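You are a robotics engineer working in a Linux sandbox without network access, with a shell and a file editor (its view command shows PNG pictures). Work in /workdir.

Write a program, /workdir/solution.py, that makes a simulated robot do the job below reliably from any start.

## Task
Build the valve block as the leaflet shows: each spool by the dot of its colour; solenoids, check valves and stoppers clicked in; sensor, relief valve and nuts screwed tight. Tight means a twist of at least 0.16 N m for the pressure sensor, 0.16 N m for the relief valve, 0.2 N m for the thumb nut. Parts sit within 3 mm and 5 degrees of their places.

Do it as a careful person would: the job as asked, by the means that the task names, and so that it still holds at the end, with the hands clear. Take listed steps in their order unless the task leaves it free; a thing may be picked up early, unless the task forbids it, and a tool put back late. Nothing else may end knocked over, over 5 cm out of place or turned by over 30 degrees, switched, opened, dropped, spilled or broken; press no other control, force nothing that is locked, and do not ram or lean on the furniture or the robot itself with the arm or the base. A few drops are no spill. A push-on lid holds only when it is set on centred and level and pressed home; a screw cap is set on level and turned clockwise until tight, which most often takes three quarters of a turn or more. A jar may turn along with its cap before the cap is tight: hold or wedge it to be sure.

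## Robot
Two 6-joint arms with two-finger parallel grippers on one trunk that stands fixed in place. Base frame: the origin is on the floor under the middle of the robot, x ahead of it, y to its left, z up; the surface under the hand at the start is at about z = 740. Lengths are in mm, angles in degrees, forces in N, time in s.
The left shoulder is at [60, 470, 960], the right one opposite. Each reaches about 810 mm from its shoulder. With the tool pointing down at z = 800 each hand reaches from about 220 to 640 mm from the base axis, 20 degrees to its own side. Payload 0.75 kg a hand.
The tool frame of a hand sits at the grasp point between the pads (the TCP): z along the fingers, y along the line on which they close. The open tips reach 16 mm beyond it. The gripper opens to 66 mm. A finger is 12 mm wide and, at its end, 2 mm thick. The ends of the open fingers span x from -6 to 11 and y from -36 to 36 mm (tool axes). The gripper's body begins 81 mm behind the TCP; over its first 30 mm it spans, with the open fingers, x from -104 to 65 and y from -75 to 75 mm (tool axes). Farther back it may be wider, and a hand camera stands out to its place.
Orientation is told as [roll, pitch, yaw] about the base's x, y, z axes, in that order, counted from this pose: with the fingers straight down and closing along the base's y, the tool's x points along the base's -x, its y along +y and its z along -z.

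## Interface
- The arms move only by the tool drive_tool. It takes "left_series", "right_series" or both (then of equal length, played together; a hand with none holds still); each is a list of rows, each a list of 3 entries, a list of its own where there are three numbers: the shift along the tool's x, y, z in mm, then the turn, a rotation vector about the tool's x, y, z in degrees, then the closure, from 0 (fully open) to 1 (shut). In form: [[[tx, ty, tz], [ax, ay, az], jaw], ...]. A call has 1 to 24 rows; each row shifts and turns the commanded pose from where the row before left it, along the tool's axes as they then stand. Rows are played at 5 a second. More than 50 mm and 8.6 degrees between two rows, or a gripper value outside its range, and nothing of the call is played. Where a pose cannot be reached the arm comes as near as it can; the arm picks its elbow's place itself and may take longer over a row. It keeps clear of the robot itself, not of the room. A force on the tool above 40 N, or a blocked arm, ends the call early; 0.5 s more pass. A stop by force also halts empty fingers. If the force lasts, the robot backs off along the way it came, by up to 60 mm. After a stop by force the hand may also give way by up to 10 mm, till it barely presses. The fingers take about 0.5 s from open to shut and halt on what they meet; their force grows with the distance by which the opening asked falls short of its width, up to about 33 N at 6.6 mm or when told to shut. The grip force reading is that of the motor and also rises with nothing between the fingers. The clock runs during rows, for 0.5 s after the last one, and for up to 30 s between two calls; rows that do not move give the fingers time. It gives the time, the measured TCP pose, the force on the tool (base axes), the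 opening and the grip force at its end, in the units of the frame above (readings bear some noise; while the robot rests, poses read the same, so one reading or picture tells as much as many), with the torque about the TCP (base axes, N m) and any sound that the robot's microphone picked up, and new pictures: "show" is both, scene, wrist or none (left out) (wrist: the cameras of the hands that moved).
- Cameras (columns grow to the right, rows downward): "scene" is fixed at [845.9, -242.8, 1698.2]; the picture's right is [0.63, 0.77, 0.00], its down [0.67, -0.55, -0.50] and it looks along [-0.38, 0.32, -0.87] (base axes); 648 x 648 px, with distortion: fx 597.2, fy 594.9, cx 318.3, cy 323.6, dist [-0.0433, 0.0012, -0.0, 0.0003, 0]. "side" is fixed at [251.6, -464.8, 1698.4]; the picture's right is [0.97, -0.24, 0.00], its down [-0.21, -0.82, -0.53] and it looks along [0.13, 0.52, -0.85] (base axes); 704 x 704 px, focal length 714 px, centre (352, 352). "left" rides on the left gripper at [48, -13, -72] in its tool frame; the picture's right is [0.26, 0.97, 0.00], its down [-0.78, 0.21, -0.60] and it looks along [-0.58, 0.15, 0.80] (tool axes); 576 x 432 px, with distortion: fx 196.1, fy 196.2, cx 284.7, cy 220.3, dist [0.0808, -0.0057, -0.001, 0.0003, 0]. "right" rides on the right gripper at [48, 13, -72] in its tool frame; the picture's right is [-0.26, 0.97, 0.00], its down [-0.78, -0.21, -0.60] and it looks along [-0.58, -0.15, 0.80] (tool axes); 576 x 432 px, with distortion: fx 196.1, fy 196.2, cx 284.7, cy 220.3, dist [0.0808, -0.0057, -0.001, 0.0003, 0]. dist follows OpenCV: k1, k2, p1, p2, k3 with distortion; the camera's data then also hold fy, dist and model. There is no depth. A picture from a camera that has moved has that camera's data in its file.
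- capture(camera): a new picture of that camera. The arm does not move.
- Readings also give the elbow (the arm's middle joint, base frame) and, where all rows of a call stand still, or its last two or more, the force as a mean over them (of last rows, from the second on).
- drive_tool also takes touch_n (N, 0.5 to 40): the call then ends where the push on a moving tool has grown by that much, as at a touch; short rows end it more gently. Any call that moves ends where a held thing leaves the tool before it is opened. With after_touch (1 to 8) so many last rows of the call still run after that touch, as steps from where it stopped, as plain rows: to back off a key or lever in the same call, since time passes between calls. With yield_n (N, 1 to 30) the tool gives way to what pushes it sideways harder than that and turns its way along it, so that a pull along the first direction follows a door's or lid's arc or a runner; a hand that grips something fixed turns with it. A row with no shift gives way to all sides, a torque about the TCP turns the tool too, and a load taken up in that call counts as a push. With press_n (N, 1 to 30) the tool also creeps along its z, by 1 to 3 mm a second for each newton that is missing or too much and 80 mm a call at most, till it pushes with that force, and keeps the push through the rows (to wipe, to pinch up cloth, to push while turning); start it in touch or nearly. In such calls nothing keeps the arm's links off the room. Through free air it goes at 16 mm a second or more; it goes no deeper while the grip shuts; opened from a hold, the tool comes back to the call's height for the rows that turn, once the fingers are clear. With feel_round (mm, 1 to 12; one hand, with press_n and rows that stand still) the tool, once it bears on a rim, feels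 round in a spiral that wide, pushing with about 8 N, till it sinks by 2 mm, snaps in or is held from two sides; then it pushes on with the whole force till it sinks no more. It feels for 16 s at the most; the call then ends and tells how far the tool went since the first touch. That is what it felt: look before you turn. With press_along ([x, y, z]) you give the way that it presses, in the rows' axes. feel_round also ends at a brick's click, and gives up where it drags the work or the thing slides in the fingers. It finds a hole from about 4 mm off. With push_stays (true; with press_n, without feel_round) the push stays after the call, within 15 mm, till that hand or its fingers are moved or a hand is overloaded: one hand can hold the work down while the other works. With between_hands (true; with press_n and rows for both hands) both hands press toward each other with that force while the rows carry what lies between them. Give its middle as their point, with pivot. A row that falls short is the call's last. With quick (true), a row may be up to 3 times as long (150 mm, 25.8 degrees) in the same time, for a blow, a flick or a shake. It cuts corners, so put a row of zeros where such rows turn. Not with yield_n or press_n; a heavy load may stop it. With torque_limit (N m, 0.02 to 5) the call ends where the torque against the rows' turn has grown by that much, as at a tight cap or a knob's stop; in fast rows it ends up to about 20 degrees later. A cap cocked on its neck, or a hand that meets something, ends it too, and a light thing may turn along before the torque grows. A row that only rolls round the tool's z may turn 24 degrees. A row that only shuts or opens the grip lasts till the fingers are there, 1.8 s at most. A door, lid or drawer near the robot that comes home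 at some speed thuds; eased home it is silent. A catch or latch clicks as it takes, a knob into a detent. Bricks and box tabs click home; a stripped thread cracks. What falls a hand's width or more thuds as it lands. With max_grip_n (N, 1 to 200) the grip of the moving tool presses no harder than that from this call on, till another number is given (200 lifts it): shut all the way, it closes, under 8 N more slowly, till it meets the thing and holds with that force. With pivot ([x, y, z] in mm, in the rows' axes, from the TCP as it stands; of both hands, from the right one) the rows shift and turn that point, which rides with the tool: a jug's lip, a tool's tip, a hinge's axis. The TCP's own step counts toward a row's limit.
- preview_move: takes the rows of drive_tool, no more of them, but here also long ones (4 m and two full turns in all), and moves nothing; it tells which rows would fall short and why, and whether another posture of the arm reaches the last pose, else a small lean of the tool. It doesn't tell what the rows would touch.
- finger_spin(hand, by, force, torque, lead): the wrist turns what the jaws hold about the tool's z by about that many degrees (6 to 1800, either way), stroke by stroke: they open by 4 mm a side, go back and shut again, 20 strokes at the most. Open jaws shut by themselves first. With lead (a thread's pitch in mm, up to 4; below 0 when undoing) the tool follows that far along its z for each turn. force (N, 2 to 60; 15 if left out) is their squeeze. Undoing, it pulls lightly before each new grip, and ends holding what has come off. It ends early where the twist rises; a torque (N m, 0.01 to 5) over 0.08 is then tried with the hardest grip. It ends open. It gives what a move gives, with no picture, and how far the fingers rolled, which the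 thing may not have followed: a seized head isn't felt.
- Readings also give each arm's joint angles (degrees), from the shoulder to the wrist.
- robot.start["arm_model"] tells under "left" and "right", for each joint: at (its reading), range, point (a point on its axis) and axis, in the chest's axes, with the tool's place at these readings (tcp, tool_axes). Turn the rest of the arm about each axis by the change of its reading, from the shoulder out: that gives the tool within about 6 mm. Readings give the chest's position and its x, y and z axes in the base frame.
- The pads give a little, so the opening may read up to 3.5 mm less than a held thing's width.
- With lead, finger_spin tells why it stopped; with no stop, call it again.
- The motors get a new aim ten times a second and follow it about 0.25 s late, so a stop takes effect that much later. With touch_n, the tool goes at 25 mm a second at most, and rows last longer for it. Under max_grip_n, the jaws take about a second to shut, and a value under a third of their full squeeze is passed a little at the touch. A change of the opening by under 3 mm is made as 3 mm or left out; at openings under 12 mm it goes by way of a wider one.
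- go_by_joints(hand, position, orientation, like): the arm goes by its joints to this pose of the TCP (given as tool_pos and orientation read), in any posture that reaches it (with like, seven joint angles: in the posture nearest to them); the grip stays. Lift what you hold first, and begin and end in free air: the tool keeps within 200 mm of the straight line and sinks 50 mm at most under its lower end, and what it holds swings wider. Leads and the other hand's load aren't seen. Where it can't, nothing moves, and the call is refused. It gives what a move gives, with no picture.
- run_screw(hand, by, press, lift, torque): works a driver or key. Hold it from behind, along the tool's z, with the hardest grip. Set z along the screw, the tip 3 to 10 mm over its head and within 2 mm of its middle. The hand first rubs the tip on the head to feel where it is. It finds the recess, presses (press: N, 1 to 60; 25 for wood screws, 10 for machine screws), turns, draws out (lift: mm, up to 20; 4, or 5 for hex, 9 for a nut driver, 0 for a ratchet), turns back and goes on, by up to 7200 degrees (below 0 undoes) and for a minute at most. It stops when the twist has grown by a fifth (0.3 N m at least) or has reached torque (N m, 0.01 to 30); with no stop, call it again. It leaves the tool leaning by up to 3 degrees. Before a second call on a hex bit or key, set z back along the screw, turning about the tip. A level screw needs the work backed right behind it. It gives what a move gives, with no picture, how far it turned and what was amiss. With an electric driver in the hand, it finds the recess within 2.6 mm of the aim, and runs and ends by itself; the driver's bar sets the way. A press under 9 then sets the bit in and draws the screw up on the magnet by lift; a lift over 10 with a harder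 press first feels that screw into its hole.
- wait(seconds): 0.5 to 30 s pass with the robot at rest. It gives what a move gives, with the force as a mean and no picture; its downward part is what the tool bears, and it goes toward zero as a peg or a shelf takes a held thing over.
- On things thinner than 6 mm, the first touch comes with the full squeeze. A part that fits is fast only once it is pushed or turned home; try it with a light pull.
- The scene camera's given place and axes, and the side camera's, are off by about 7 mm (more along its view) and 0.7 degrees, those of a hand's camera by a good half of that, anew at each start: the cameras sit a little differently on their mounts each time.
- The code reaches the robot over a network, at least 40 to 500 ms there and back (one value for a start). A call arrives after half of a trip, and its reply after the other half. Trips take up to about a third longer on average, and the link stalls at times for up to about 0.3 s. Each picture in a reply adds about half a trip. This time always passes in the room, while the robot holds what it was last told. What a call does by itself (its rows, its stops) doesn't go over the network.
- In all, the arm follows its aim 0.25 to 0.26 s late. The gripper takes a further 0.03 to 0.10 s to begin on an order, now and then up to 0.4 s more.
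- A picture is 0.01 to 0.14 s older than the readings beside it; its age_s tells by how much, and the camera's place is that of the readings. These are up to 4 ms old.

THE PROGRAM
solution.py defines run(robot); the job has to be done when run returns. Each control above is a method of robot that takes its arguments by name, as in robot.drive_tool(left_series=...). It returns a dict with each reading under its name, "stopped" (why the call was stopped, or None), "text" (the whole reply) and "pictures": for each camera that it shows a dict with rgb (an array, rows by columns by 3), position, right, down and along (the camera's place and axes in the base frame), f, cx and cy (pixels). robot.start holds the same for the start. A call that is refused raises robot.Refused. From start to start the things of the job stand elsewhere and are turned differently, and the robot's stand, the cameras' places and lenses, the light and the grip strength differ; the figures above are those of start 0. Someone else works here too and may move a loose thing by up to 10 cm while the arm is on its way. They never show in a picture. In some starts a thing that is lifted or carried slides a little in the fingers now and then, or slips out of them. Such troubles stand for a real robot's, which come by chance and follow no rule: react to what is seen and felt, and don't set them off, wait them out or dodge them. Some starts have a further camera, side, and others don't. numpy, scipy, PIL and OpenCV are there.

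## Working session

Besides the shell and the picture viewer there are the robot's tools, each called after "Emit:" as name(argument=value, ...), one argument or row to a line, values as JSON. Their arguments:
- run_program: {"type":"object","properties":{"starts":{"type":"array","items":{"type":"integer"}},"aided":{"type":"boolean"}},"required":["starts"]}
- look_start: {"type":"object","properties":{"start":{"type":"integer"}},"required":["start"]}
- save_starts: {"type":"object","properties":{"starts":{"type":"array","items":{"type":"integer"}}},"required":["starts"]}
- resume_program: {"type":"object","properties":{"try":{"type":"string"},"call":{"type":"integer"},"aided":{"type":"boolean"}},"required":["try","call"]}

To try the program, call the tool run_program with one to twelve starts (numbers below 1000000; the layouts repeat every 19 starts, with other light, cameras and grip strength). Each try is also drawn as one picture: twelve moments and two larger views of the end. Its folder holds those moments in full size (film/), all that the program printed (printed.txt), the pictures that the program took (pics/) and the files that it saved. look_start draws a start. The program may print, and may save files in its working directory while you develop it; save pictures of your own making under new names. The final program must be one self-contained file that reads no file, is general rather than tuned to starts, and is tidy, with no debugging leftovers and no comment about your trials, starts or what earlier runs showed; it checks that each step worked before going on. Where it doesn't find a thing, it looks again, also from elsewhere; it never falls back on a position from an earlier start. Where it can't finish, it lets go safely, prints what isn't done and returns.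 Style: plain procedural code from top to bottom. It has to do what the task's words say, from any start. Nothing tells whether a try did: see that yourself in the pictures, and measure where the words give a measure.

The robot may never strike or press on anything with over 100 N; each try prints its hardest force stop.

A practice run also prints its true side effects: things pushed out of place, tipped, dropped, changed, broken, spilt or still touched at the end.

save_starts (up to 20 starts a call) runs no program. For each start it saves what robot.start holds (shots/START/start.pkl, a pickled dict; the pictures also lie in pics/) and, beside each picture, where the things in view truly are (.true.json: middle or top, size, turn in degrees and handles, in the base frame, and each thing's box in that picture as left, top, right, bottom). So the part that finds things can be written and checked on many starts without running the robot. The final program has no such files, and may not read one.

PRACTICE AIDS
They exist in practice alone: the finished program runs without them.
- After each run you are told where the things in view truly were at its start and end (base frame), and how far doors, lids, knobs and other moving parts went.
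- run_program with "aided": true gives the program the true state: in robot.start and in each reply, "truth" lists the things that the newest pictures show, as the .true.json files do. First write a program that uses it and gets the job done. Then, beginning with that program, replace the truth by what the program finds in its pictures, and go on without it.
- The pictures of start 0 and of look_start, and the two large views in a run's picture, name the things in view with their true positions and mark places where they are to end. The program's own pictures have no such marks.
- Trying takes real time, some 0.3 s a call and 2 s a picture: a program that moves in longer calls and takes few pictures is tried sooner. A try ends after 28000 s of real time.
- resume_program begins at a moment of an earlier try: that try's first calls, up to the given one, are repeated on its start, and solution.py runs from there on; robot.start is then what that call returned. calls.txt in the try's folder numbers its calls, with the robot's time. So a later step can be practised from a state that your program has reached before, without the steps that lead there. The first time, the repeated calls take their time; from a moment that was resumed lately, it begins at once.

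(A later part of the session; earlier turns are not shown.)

View /tmp/end_038.png

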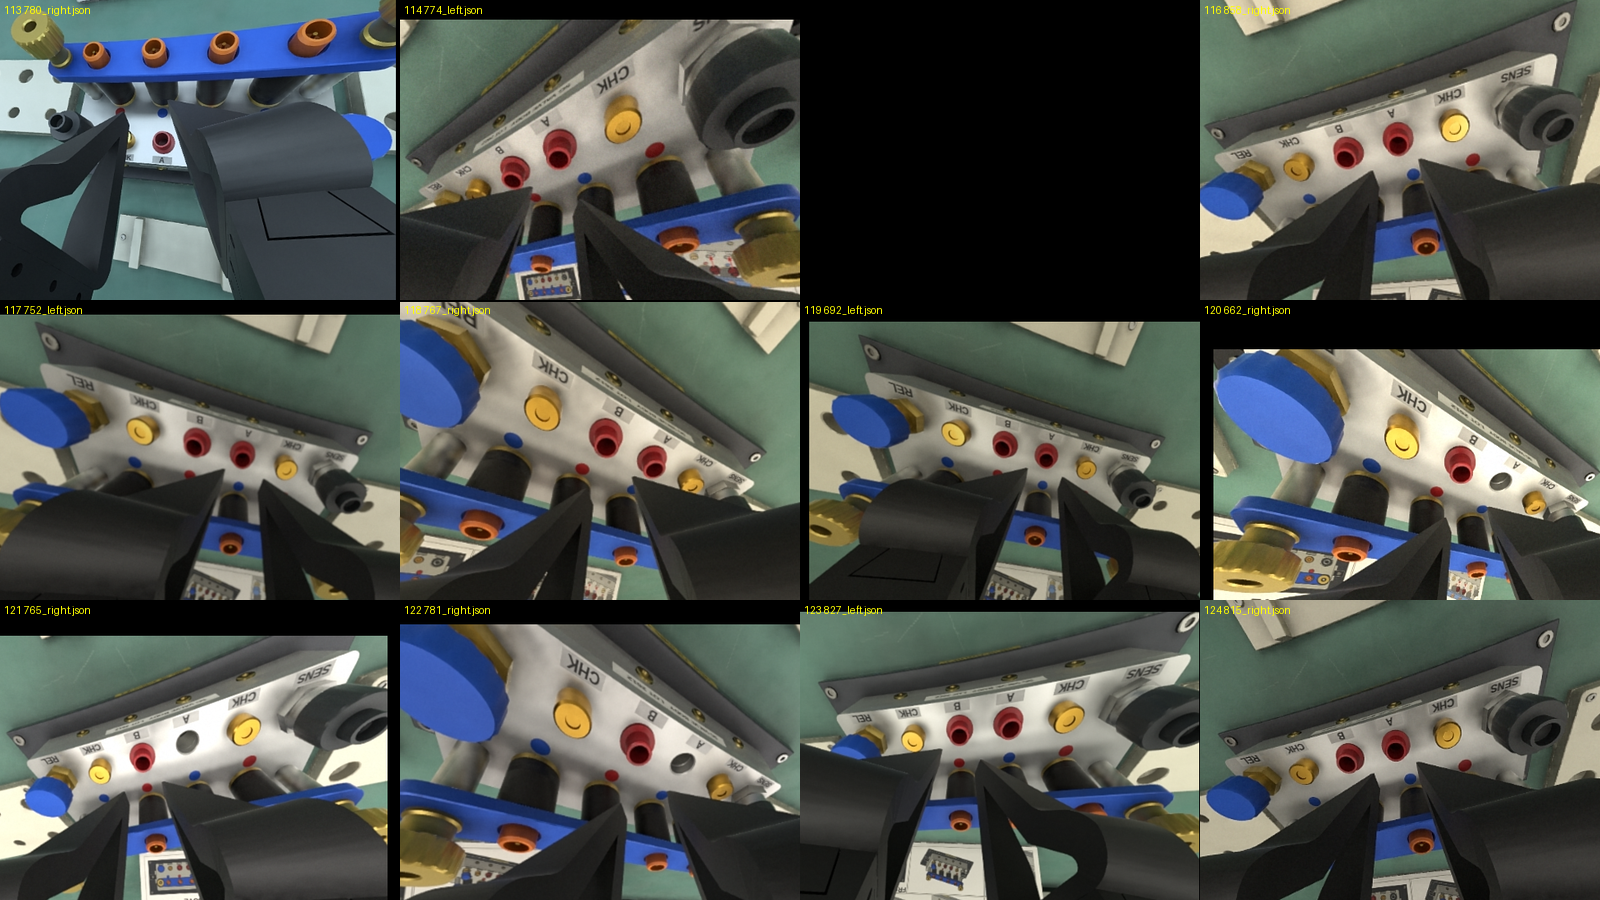

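View /tmp/ends_038.png

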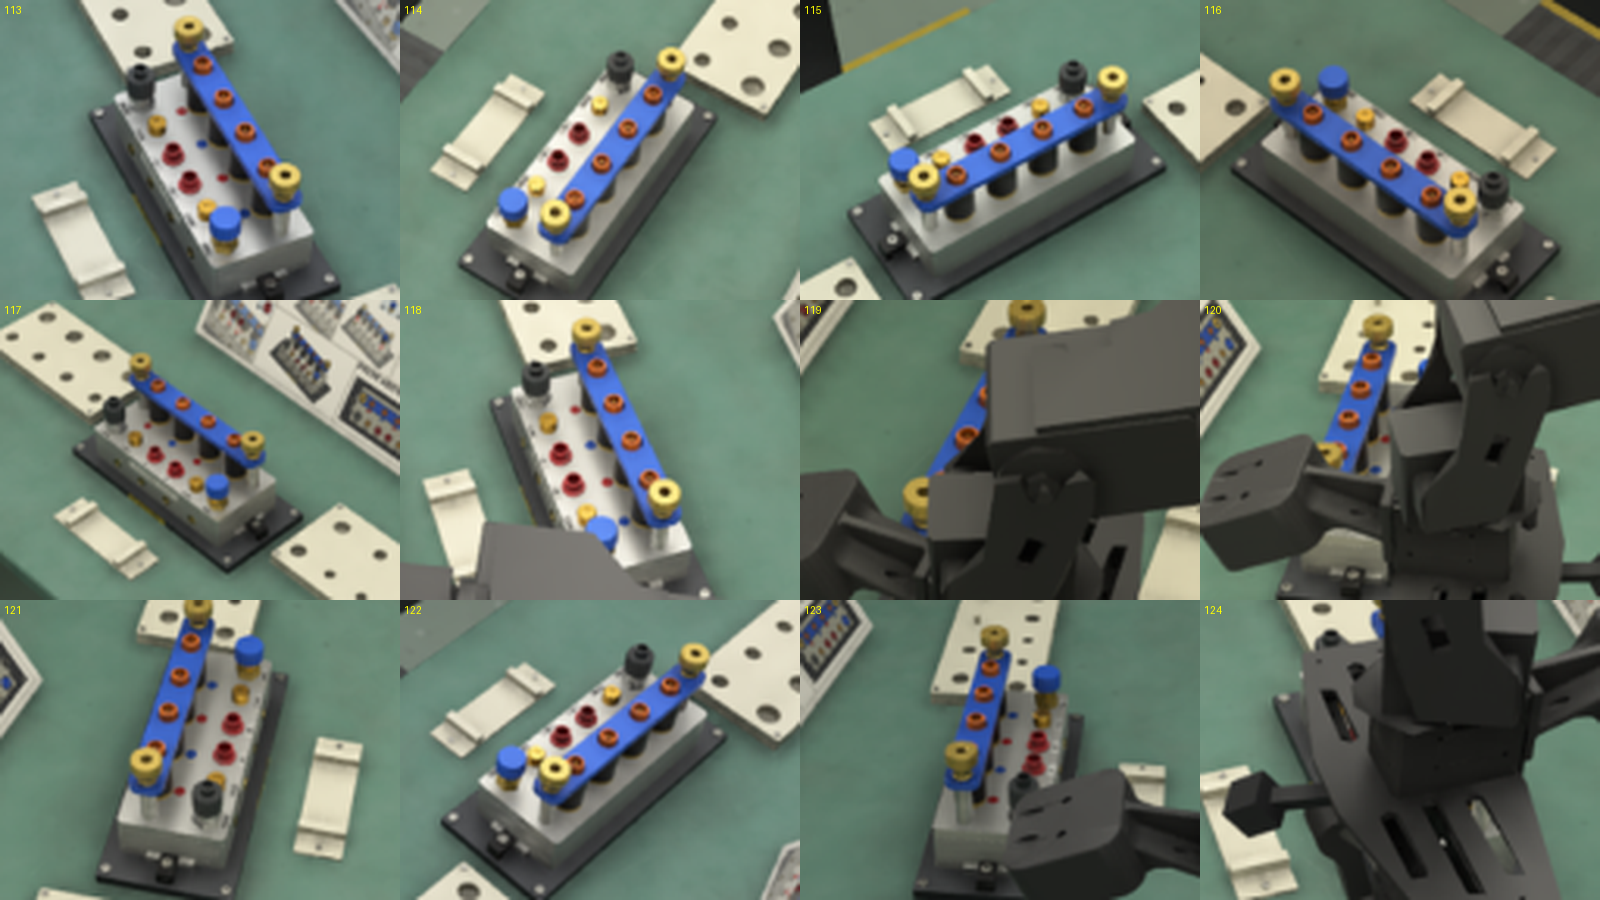

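```bash
cd /workdir && sed -n 40,480p solution.py
```

```text
BODY = (((-24, -75, -111), (24, 75, -81)), ((36, -4, -111), (65, 30, -81)), ((-104, -20, -142), (-30, 20, -95)),
        ((-36, -36, -235), (36, 36, -111)))

# ---------------------------------------------------------------- the fixtures

TABLE_Z = 740.0
BENCH_LOW, BENCH_HIGH = np.array([-228.0, -700.0]), np.array([480.0, 700.0])  # the most that the bench reaches from the block
BORE_X, DOT_X, PORT_X = 22.0, 2.0, -28.0
BORE_Y = (66.0, 22.0, -22.0, -66.0)
STUD_Y = (96.0, -96.0)
# Round marks on the top face of each fixture: x, y and radius, from the middle of that face.
FIXTURES = {
    "block": {"top": 57.0, "half": (48.0, 110.0), "marks": np.array(
        [(DOT_X, y, 4.9) for y in BORE_Y] + [(BORE_X, y, 11.95) for y in BORE_Y]
        + [(PORT_X, y, r) for y, r in ((90, 9.6), (54, 6.1), (18, 8.75), (-18, 8.75), (-54, 6.1), (-90, 7.45))])},
    "long tray": {"top": 17.0, "likely": (45, -280, 0), "half": (58.0, 120.0), "marks": np.array(
        [(-32, y, r) for y, r in ((100, 9.5), (50, 6.1), (0, 6.4), (-50, 8.4), (-100, 8.3))] + [(30, 90, 9.4)], float)},
    "short tray": {"top": 17.0, "likely": (45, 275, 0), "half": (58.0, 110.0), "marks": np.array(
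        [(-30, y, 8.35) for y in (87, 29, -29, -87)] + [(30, y, 11.6) for y in (87, 29, -29, -87)], float)},
}
PLATE_HALF, PLATE_TOP = (60.5, 140.5), 12.0
CLAMP = ((122, -30, (8.0, 11.0), "black"), (113, -38, (21.0, 4.0), "steel"))  # at each end of the block: y, top, half sizes
STUD_SHOULDER, STUD_HEIGHT = 39.5, 62.0
LEAFLET_HALF, LEAFLET_LEAN, LEAFLET_HEIGHT, LEAFLET_DEPTH = 211.0, 152.0, 264.0, 190.0

# ---------------------------------------------------------------- the parts

# Colours after white balance: middle and spread of log(R/G) and of log(B/G), range of the log brightness.
MAT_RGB = np.array([88.0, 112.0, 104.0])
MIRRORED_MAT = 72.0  # the brightness of the mat in a glossy black face
COLOURS = {
    "mat": (-0.22, 0.045, -0.07, 0.035, 3.9, 5.2), "tray": (0.02, 0.04, -0.07, 0.045, 3.9, 5.6),
    "steel": (-0.04, 0.07, -0.01, 0.04, 4.1, 5.7), "black": (-0.01, 0.06, 0.0, 0.045, 2.5, 4.4),
    "blue": (-0.42, 0.14, 0.6, 0.16, 4.2, 5.6), "red": (0.9, 0.25, 0.04, 0.08, 4.25, 5.5),
    "plum": (0.8, 0.25, 0.04, 0.08, 4.0, 5.2), "orange": (0.55, 0.09, -0.6, 0.17, 4.7, 5.6),
    "brass": (0.11, 0.11, -0.6, 0.25, 4.25, 5.6), "yellow": (0.14, 0.07, -1.0, 0.3, 4.5, 5.6),
    "hole": (0.6, 0.5, -0.3, 0.35, 2.5, 4.1), "dark plum": (1.05, 0.3, 0.04, 0.08, 3.0, 4.2),
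}
CLASSES = tuple(COLOURS)
# Each part is a stack of cylinders from its lower end up: (height of the cylinder's top, radius, colour).
# The holes are the radii of the openings in its lower and upper end.
SPOOL = ((9, 8, "steel"), (16, 4.5, "steel"), (26, 8, "steel"), (34, 4.5, "steel"))
SHAPES = {
    "red spool": {"stack": SPOOL + ((48, 6.5, "red"),), "holes": (0, 0)},
    "blue spool": {"stack": SPOOL + ((48, 6.5, "blue"),), "holes": (0, 0)},
    "solenoid": {"stack": ((7, 11.5, "brass"), (12, 14, "brass"), (49, 14, "black"), (64, 8, "orange")), "holes": (7, 0)},
    "strap": {"stack": ((216, 15, "blue"),), "holes": (0, 0)},
    "nut": {"stack": ((9, 8.5, "brass"), (12, 11, "brass"), (26, 13, "brass")), "holes": (4.5, 4.5)},
    "strainer": {"stack": ((2.5, 8, "brass"), (21, 7.5, "steel"), (25, 9, "yellow"), (47, 4.5, "yellow")), "holes": (0, 0)},
    "sensor": {"stack": ((8, 8, "steel"), (17, 12.5, "steel"), (26, 11.5, "steel"), (47, 12, "black"), (54, 6.5, "black")),
               "holes": (5, 0)},
    "relief valve": {"stack": ((20, 6, "steel"), (29, 10, "brass"), (41, 7, "brass"), (58, 13.5, "blue")), "holes": (0, 0)},
    "check valve": {"stack": ((18, 5.2, "steel"), (30, 8.3, "brass")), "holes": (0, 0)},
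    "stopper": {"stack": ((9.5, 7.8, "plum"), (11.3, 10.4, "plum"), (22, 7.5, "plum")), "holes": (0, 5.6)},
}
LYING_SLOPE = {"relief valve": 5.0}  # degrees by which a lying part's upper end is raised, more or less
STRAP_THICKNESS = 8.0
STRAP_HOLES = [(y, 8.8) for y in BORE_Y] + [(y, 4.7) for y in STUD_Y]
COUNTS = {"red spool": 2, "blue spool": 2, "solenoid": 4, "strap": 1, "nut": 2, "strainer": 1, "sensor": 1,
          "relief valve": 1, "check valve": 2, "stopper": 2}
# Where a part is gripped: its depth along the tool's z, then the heights over its lower end, the usual one first.
GRIPS = {"red spool": (9.5, 41.5, 21, 6), "blue spool": (9.5, 41.5, 21, 6), "solenoid": (5, 38, 20, 58),
         "strap": (9, 108, 84, 132, 46, 170), "nut": (7, 20, 15), "strainer": (9, 40, 14), "sensor": (6, 39, 18),
         "relief valve": (6, 50, 25, 10), "check valve": (9.5, 26, 20, 8), "stopper": (11, 18.5, 5)}
# How a part goes in, by the height of its lower end over the block's top:
# where it meets its hole, where it is let go, and where it ends.
FITS = {"red spool": (-9, -28, -37), "blue spool": (-9, -28, -37), "solenoid": (11, -9, -9), "strap": (62, 41, 40),
        "nut": (62, 57, 47.5), "strainer": (0, -24, -36.5), "sensor": (10, -3, -8), "relief valve": (0, -15.5, -20),
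        "check valve": (0, -18, -18), "stopper": (0, -10, -10)}
# The height of a second edge on which a part may catch.
INNER_EDGES = {"solenoid": 0, "strap": 55, "strainer": -15, "sensor": 0}
CLICKING = ("solenoid", "check valve", "stopper")
# The degrees by which a threaded part is turned, and the height at which its thread takes.
THREADS = {"nut": (2130, 55), "sensor": (1080, -3.5), "relief valve": (1060, -15.5)}
TIGHTENING_TORQUE = 0.27

ARM = {}
STATE = {}


# ---------------------------------------------------------------- geometry

def unit(v):
    v = np.asarray(v, float)
    return v / np.maximum(np.linalg.norm(v, axis=-1, keepdims=True), 1e-12)


def about(axis, degrees):
    """Rotation matrices about the coordinate axis 0, 1 or 2."""
    a = np.radians(np.asarray(degrees, float))
    i, j = (axis + 1) % 3, (axis + 2) % 3
    m = np.zeros(a.shape + (3, 3))
    m[..., axis, axis] = 1
    m[..., i, i] = m[..., j, j] = np.cos(a)
    m[..., j, i] = np.sin(a)
    m[..., i, j] = -np.sin(a)
    return m


def turn(vector):
    """Rotation matrices of rotation vectors in degrees."""
    return Rotation.from_rotvec(np.array(vector, float), degrees=True).as_matrix()


def turn_vector(matrix):
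    return Rotation.from_matrix(matrix).as_rotvec(degrees=True)


def back(matrix):
    return np.swapaxes(matrix, -1, -2)


def apply(matrix, vector):
    return (matrix @ np.asarray(vector, float)[..., None])[..., 0]


def cross(a, b):
    return a[..., [1, 2, 0]] * b[..., [2, 0, 1]] - a[..., [2, 0, 1]] * b[..., [1, 2, 0]]


def square_to(axis):
    """Two unit vectors square to an axis and to each other."""
    u = unit(cross(axis, UP if abs(axis[2]) < 0.9 else np.array([1.0, 0, 0])))
    return u, cross(axis, u)


def angle_between(a, b):
    return np.degrees(np.arccos(np.clip(np.sum(unit(a) * unit(b), -1), -1, 1)))


def tool_axes(yaw, pitch=0.0):
    return about(2, yaw) @ about(1, pitch) @ TOOL_DOWN


# ---------------------------------------------------------------- arm kinematics

def arm_points(hand, q):
    """Elbow, wrist, TCP and tool axes at the joint angles q (any number of postures)."""
    q = np.asarray(q, float)
    s = -SIDE[hand]
    m = about(2, s * q[..., 0]) @ about(1, q[..., 1])
    elbow = STATE["shoulder"][hand] + m @ UPPER_ARM
    m = m @ about(1, q[..., 2] - 90)
    wrist = elbow + m[..., 0] * FOREARM
    m = m @ about(0, s * q[..., 3]) @ about(1, q[..., 4]) @ about(0, s * q[..., 5])
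    return elbow, wrist, wrist + m[..., 0] * HAND_LENGTH, m @ FLANGE


def tool_pose(hand, q):
    return arm_points(hand, q)[2:]


def posture(hand, p, axes):
    """Joint angles that give a tool pose, NaN where it lies more than a little out of reach."""
    s = -SIDE[hand]
    w = p - HAND_LENGTH * axes[..., 2] - STATE["shoulder"][hand]
    swing = np.degrees(np.arctan2(w[..., 1], w[..., 0]))
    far, upper = np.linalg.norm(w, axis=-1), np.linalg.norm(UPPER_ARM)
    drawn_in = np.where(far < FULL_STRETCH + 5, np.minimum(FULL_STRETCH / far, 1), 1)
    out, up, far = np.hypot(w[..., 0], w[..., 1]) * drawn_in, w[..., 2] * drawn_in, far * drawn_in
    cosine = (upper ** 2 + far ** 2 - FOREARM ** 2) / (2 * upper * far)
    lean = np.arctan2(out, up) - np.arccos(np.where(np.abs(cosine) <= 1, cosine, np.nan))
    droop = np.degrees(np.arctan2(upper * np.cos(lean) - up, out - upper * np.sin(lean)))
    shoulder = np.degrees(lean - np.arctan2(UPPER_ARM[0], UPPER_ARM[2]))
    m = back(about(2, swing) @ about(1, droop)) @ axes @ FLANGE.T
    return np.stack([s * swing, shoulder, droop - shoulder + 90,
                     s * np.degrees(np.arctan2(m[..., 1, 0], -m[..., 2, 0])),
                     np.degrees(np.arccos(np.clip(m[..., 0, 0], -1, 1))),
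                     s * np.degrees(np.arctan2(m[..., 0, 1], m[..., 0, 2]))], -1)


def slack(hand, q):
    """Degrees left to the nearest limit of the usable joint range, or to a posture that the arm was kept from; negative beyond."""
    read = q - ARM[hand]["error"][:6]
    room = np.minimum(np.minimum(read, q) - JOINT_LOW, JOINT_HIGH - read).min(-1)
    for barred in ARM[hand]["barred"][-4:]:
        room = np.minimum(room, np.abs(q - barred).max(-1) - 8)
    return np.where(np.isnan(room), -999.0, room)


def camera_pose(hand, read, error):
    """Where a hand's camera truly is, given joint readings and the arm's error terms."""
    p, axes = tool_pose(hand, read + error[..., :6])
    return (p + apply(axes, MOUNT_PLACE[hand] + error[..., 6:9]),
            axes @ turn(error[..., 9:12]) @ MOUNT_AXES[hand])


# ---------------------------------------------------------------- cameras

def pixels(view, c):
    """Pixel of points given in the camera's own axes."""
    depth = np.maximum(np.maximum(c[..., 2], 1e-3), 0.33 * (np.abs(c[..., 0]) + np.abs(c[..., 1])))
    x, y = c[..., 0] / depth, c[..., 1] / depth
    r = x * x + y * y
    k1, k2, p1, p2 = view["dist"][:4].tolist()
    gain = 1 + (k1 + k2 * r) * r + 2 * (p1 * y + p2 * x)
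    return np.stack([x * gain + p2 * r, y * gain + p1 * r], -1) * view["f"] + view["centre"]


def project(view, points):
    return pixels(view, (points - view["p"]) @ view["axes"])


def rays(view, uv):
    """Unit directions in the base frame of the lines of sight through pixels."""
    wanted = (np.asarray(uv, float) - view["centre"]) / view["f"]
    c = np.concatenate([wanted, np.ones(wanted.shape[:-1] + (1,))], -1)
    for _ in range(7):
        miss = (pixels(view, c) - view["centre"]) / view["f"] - wanted
        c[..., :2] -= miss / (1 + 2 * view["dist"][0] * (c[..., :2] ** 2).sum(-1, keepdims=True))
    return unit(c) @ view["axes"].T


def on_level(view, uv, z):
    """Where the lines of sight through pixels meet the height z."""
    d = rays(view, uv)
    return view["p"] + d * ((z - view["p"][2]) / np.minimum(d[..., 2], -1e-3))[..., None]


def sample(image, uv, border=0):
    """Interpolated values of an image at any array of pixels."""
    count = uv.size // 2
    grid = np.zeros((count // 1024 + 1, 1024, 2), np.float32)
    grid.reshape(-1, 2)[:count] = uv.reshape(-1, 2)
    values = cv2.remap(image, grid, None, cv2.INTER_LINEAR, borderValue=(border,) * 4)
    return values.reshape((-1,) + image.shape[2:])[:count].reshape(uv.shape[:-1] + image.shape[2:])


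def in_picture(view, uv, margin=0):
    height, width = view["rgb"].shape[:2]
    return ((uv[..., 0] >= margin) & (uv[..., 0] <= width - 1 - margin)
            & (uv[..., 1] >= margin) & (uv[..., 1] <= height - 1 - margin))


# ---------------------------------------------------------------- what is in the way

CELL = 2.0
CORNER = np.array([60.0, -1000.0])
CELLS = (460, 1000)
MARGINS = (0.0, 1.5, 3.0, 5.0, 8.0, 12.0, 18.0)


def on_fixture(name, points):
    """Base-frame places of points given from the middle of a fixture's top face."""
    pose = STATE["fixture"][name]
    return pose[:3] + np.asarray(points, float) @ about(2, pose[3]).T


def ring(count):
    a = np.arange(count) * 2 * np.pi / count
    return np.stack([np.cos(a), np.sin(a), 0 * a], 1)


def fixed_boxes():
    """The fixtures as boxes on the table: pose of the top face's middle, half sizes, colour."""
    block = STATE["fixture"]["block"]
    boxes = [(np.array([block[0], block[1], TABLE_Z + PLATE_TOP, block[3]]), PLATE_HALF, "black")]
    boxes += [(pose, FIXTURES[name]["half"], "steel" if name == "block" else "tray") for name, pose in STATE["fixture"].items()]
    for y in STUD_Y:
        for height, radius in ((STUD_SHOULDER, 6.5), (STUD_HEIGHT, 3.7)):
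            boxes.append((np.append(on_fixture("block", [BORE_X, y, height]), block[3]), (radius, radius), "steel"))
    for side in (1, -1):
        for y, height, half, colour in CLAMP:
            boxes.append((np.append(on_fixture("block", [0, side * y, height]), block[3]), half, colour))
    if "rest" in STATE:
        rest = STATE["rest"]
        boxes.append((rest + [0, 0, -9, 0], (21.0, 66.0), "tray"))
        for y in (43, -43):
            boxes.append((rest + np.append(about(2, rest[3]) @ [0, y, 0], 0), (21.0, 5.0), "tray"))
    return boxes


def within_reach(places):
    return np.min([np.linalg.norm(places[..., :2] - shoulder[:2], axis=-1) for shoulder in STATE["shoulder"].values()], 0) < FARTHEST


def patch(centre, reach):
    """The cells of the height map round a place, as slices, with their middles."""
    low = np.clip(((centre[:2] - reach - CORNER) / CELL).astype(int), 0, CELLS)
    high = np.clip(((centre[:2] + reach - CORNER) / CELL).astype(int) + 2, 0, CELLS)
    cells = np.stack(np.meshgrid(np.arange(low[0], high[0]), np.arange(low[1], high[1]), indexing="ij"), -1)
    return (slice(low[0], high[0]), slice(low[1], high[1])), CORNER + cells * CELL


def height_map():
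    heights = np.full(CELLS, TABLE_Z, np.float32)
    for pose, half, _ in fixed_boxes():
        cells, xy = patch(pose, np.hypot(*half))
        inside = (np.abs((xy - pose[:2]) @ about(2, pose[3])[:2, :2]) <= half).all(-1)
        heights[cells] = np.maximum(heights[cells], np.where(inside, pose[2], 0))
    heights[:, np.abs(CORNER[1] + np.arange(CELLS[1]) * CELL - STATE["fixture"]["block"][1]) > BENCH_HIGH[1] + 30] = TABLE_Z + 200
    heights[:int((STAND_FRONT - CORNER[0]) / CELL)] = STAND_TOP
    for shoulder in STATE["shoulder"].values():
        cells, xy = patch(shoulder, SHOULDER_RADIUS)
        heights[cells] = np.where(np.linalg.norm(xy - shoulder[:2], axis=-1) < SHOULDER_RADIUS, shoulder[2] + 40, heights[cells])
    leaflet = STATE.get("leaflet")
    if leaflet is None:
        behind = CORNER[0] + np.arange(CELLS[0]) * CELL - STATE["fixture"]["block"][0] - 140
        return np.maximum(heights, TABLE_Z + np.clip(behind * LEAFLET_HEIGHT / LEAFLET_LEAN, 0, LEAFLET_HEIGHT)[:, None])
    cells, xy = patch(leaflet, 320)
    local = (xy - leaflet[:2]) @ about(2, leaflet[2])[:2, :2]
    inside = (np.abs(local[..., 1]) < LEAFLET_HALF + 6) & (local[..., 0] < LEAFLET_DEPTH + 6)
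    slope = np.clip((local[..., 0] + 6) * LEAFLET_HEIGHT / LEAFLET_LEAN, 0, LEAFLET_HEIGHT)
    heights[cells] = np.maximum(heights[cells], TABLE_Z + slope * inside)
    return heights


def obstacles(*without, further=()):
    """The grown height maps of the fixtures, of all parts but some, and of some further ones."""
    heights = STATE["heights"].copy()
    for part in but(STATE["loose"] + STATE["fitted"], *without) + list(further):
        cells, xy = patch(part["p"], half_length(part["kind"]) + 12)
        above = np.concatenate([xy, np.full(xy.shape[:2] + (1,), 1000.0)], -1)
        heights[cells] = np.maximum(heights[cells], 1000 - cast(part, above, -UP + 0 * above)[0])
    return grown(heights)


def height_at(heights, points):
    """The values of a map at the cells under some points."""
    row, column = (((points[..., k] - CORNER[k]) / CELL + 0.5).astype(np.int32) for k in (0, 1))
    return heights.reshape((-1,) + heights.shape[2:]).take(row * CELLS[1] + column, 0, mode="clip")


def in_sight(heights, points, eye):
    """Tells for each point whether the line to an eye passes over everything in a height map."""
    way = unit(eye - points)
    line = points[..., None, :] + way[..., None, :] * np.geomspace(8, 400, 24)[:, None]
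    return ((line[..., 2] > height_at(heights, line)) | (line[..., 2] > eye[..., 2:])).all(-1)


def grown(heights):
    """The height map grown by each of the margins."""
    maps = []
    for margin in MARGINS:
        cells = int(round(margin / CELL + 0.1))
        disc = cv2.getStructuringElement(cv2.MORPH_ELLIPSE, (2 * cells + 1,) * 2)
        maps.append(cv2.dilate(heights.astype(np.float32), disc) + np.float32(0.5 * margin))
    return np.stack(maps, -1)


def clearance(maps, points):
    """The margin that each set of points keeps from everything in the maps; negative in a collision."""
    clear = (points[..., 2, None] > height_at(maps, points)).all(-2).sum(-1)
    return np.array((-1.0,) + MARGINS)[clear]


def finger_points(opening):
    """Points on both fingers in the tool frame."""
    points = []
    for z in (16, 12, 8, 4, 0, -6, -12, -18, -25, -33, -42, -52, -63, -75):
        low, high, thick = (np.interp(z, FINGER[:, 0], FINGER[:, k]) for k in (1, 2, 3))
        middle = (low + high) / 2
        outer = [(middle + (x - middle) * 0.8, thick) for x in (low, middle, high)]
        points += [(x, opening / 2 + y, z) for x, y in [(low, 0), (high, 0)] + outer]
    return np.array([np.array(points) * [1, side, 1] for side in (1, -1)])


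def body_points(hand):
    if "body" not in ARM[hand]:
        points = []
        for low, high in BODY:
            axes = [np.linspace(a, b, int((b - a) / 19) + 2) for a, b in zip(low, high)]
            grid = np.stack(np.meshgrid(*axes), -1).reshape(-1, 3)
            points.append(grid[((grid == low) | (grid == high)).any(1)])
        ARM[hand]["body"] = np.concatenate(points) * [1, -SIDE[hand], 1]
    return ARM[hand]["body"]


def arm_clearance(hand, maps, q, extra):
    """Clearance of the gripper's body, the forearm and further points in the tool frame, at many postures."""
    tool, rooms = np.concatenate([body_points(hand), extra.reshape(-1, 3)]).astype(np.float32), []
    for some in np.array_split(q, len(q) // 200 + 1):
        elbow, wrist, p, axes = (a.astype(np.float32) for a in arm_points(hand, some))
        forearm = wrist[:, None] + (elbow - wrist)[:, None] * np.linspace(0, 1, 9, dtype=np.float32)[:, None]
        forearm = (forearm[:, :, None] + (ring(4) * 30 - UP * 35).astype(np.float32)).reshape(len(some), 36, 3)
        rooms.append(clearance(maps, np.concatenate([p[:, None] + tool @ back(axes), forearm], 1)))
    return np.concatenate(rooms)


# ---------------------------------------------------------------- moving

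LIFTS = np.array([0, 1.5, 3, 4.5, 6, 8, 10, 13, 16, 20, 25, 30, 36])


class Trouble(Exception):
    """A step did not go as planned."""


def take_readings(reply):
    for hand, arm in ARM.items():
        if hand + "_joint angles" not in reply:
            continue
        read = np.delete(np.array(reply[hand + "_joint angles"], float), 2)
        roll, pitch, yaw = reply[hand + "_orientation"]
        axes = about(2, yaw) @ about(1, pitch) @ about(0, roll) @ TOOL_DOWN
        solved = posture(hand, np.array(reply[hand + "_tool_pos"], float), axes)
        arm["read"] = (read + solved) / 2 if np.abs(solved - read).max() < 0.4 else read
        arm["width"] = float(reply[hand + "_width"])
        arm["force"] = np.array(reply[hand + "_wrist_force"], float)
        arm["torque"] = np.array(reply[hand + "_wrist_torque"], float)
    STATE["time"] = reply.get("time", STATE.get("time", 0.0))
    if any(word in str(reply.get("heard")) for word in ("snap", "click")):
        STATE["click"] = STATE["time"]
    return reply


def call(control, **arguments):
    try:
        return take_readings(getattr(STATE["robot"], control)(**arguments))
    except STATE["robot"].Refused as refusal:
        raise Trouble("the robot refused a call: %s" % refusal)


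def joints_now(hand):
    return ARM[hand]["read"] + ARM[hand]["error"][:6]


def pose_now(hand):
    return tool_pose(hand, joints_now(hand))


def closure(opening):
    return float(np.clip(1 - opening / FULL_OPENING, 0, 1))


def still_rows(hand, count):
    return [[[0.0, 0.0, 0.0], [0.0, 0.0, 0.0], ARM[hand]["jaw"]]] * count


def rows_through(hand, orders, pace):
    """Rows that lead the commanded pose through joint orders. They are rounded as the robot rounds them."""
    rows, last = [], ARM[hand]["order"]
    p, axes = tool_pose(hand, last)
    for order in orders:
        share = np.linspace(0, 1, 25)
        places, frames_on_way = tool_pose(hand, last + share[:, None] * (order - last))
        steps = np.maximum(np.linalg.norm(np.diff(places, axis=0), axis=1) / 46,
                           np.linalg.norm(turn_vector(back(frames_on_way[:-1]) @ frames_on_way[1:]), axis=1) / 7.9) / pace
        gone = np.append(0, np.cumsum(steps + 1e-9))
        share = np.interp(np.linspace(0, gone[-1], int(gone[-1]) + 2)[1:], gone, share)
        for place, frame in zip(*tool_pose(hand, last + share[:, None] * (order - last))):
```

```bash
cd /workdir && grep -n -i -E "start [0-9]|trial|debug|TODO|earlier run|open\(|pickle|truth|time\.sleep|while True|import " solution.py; grep -c "#" solution.py; grep -n "while " solution.py
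```

```text
2:from itertools import product
4:import cv2
5:import numpy as np
6:from scipy import ndimage
7:from scipy.spatial.transform import Rotation
40
538:    """How far the joints stand from their orders under the arm's weight, while the fingertips push down with so many newtons."""
1758:    """Maps for moving about while not all parts are known."""
```

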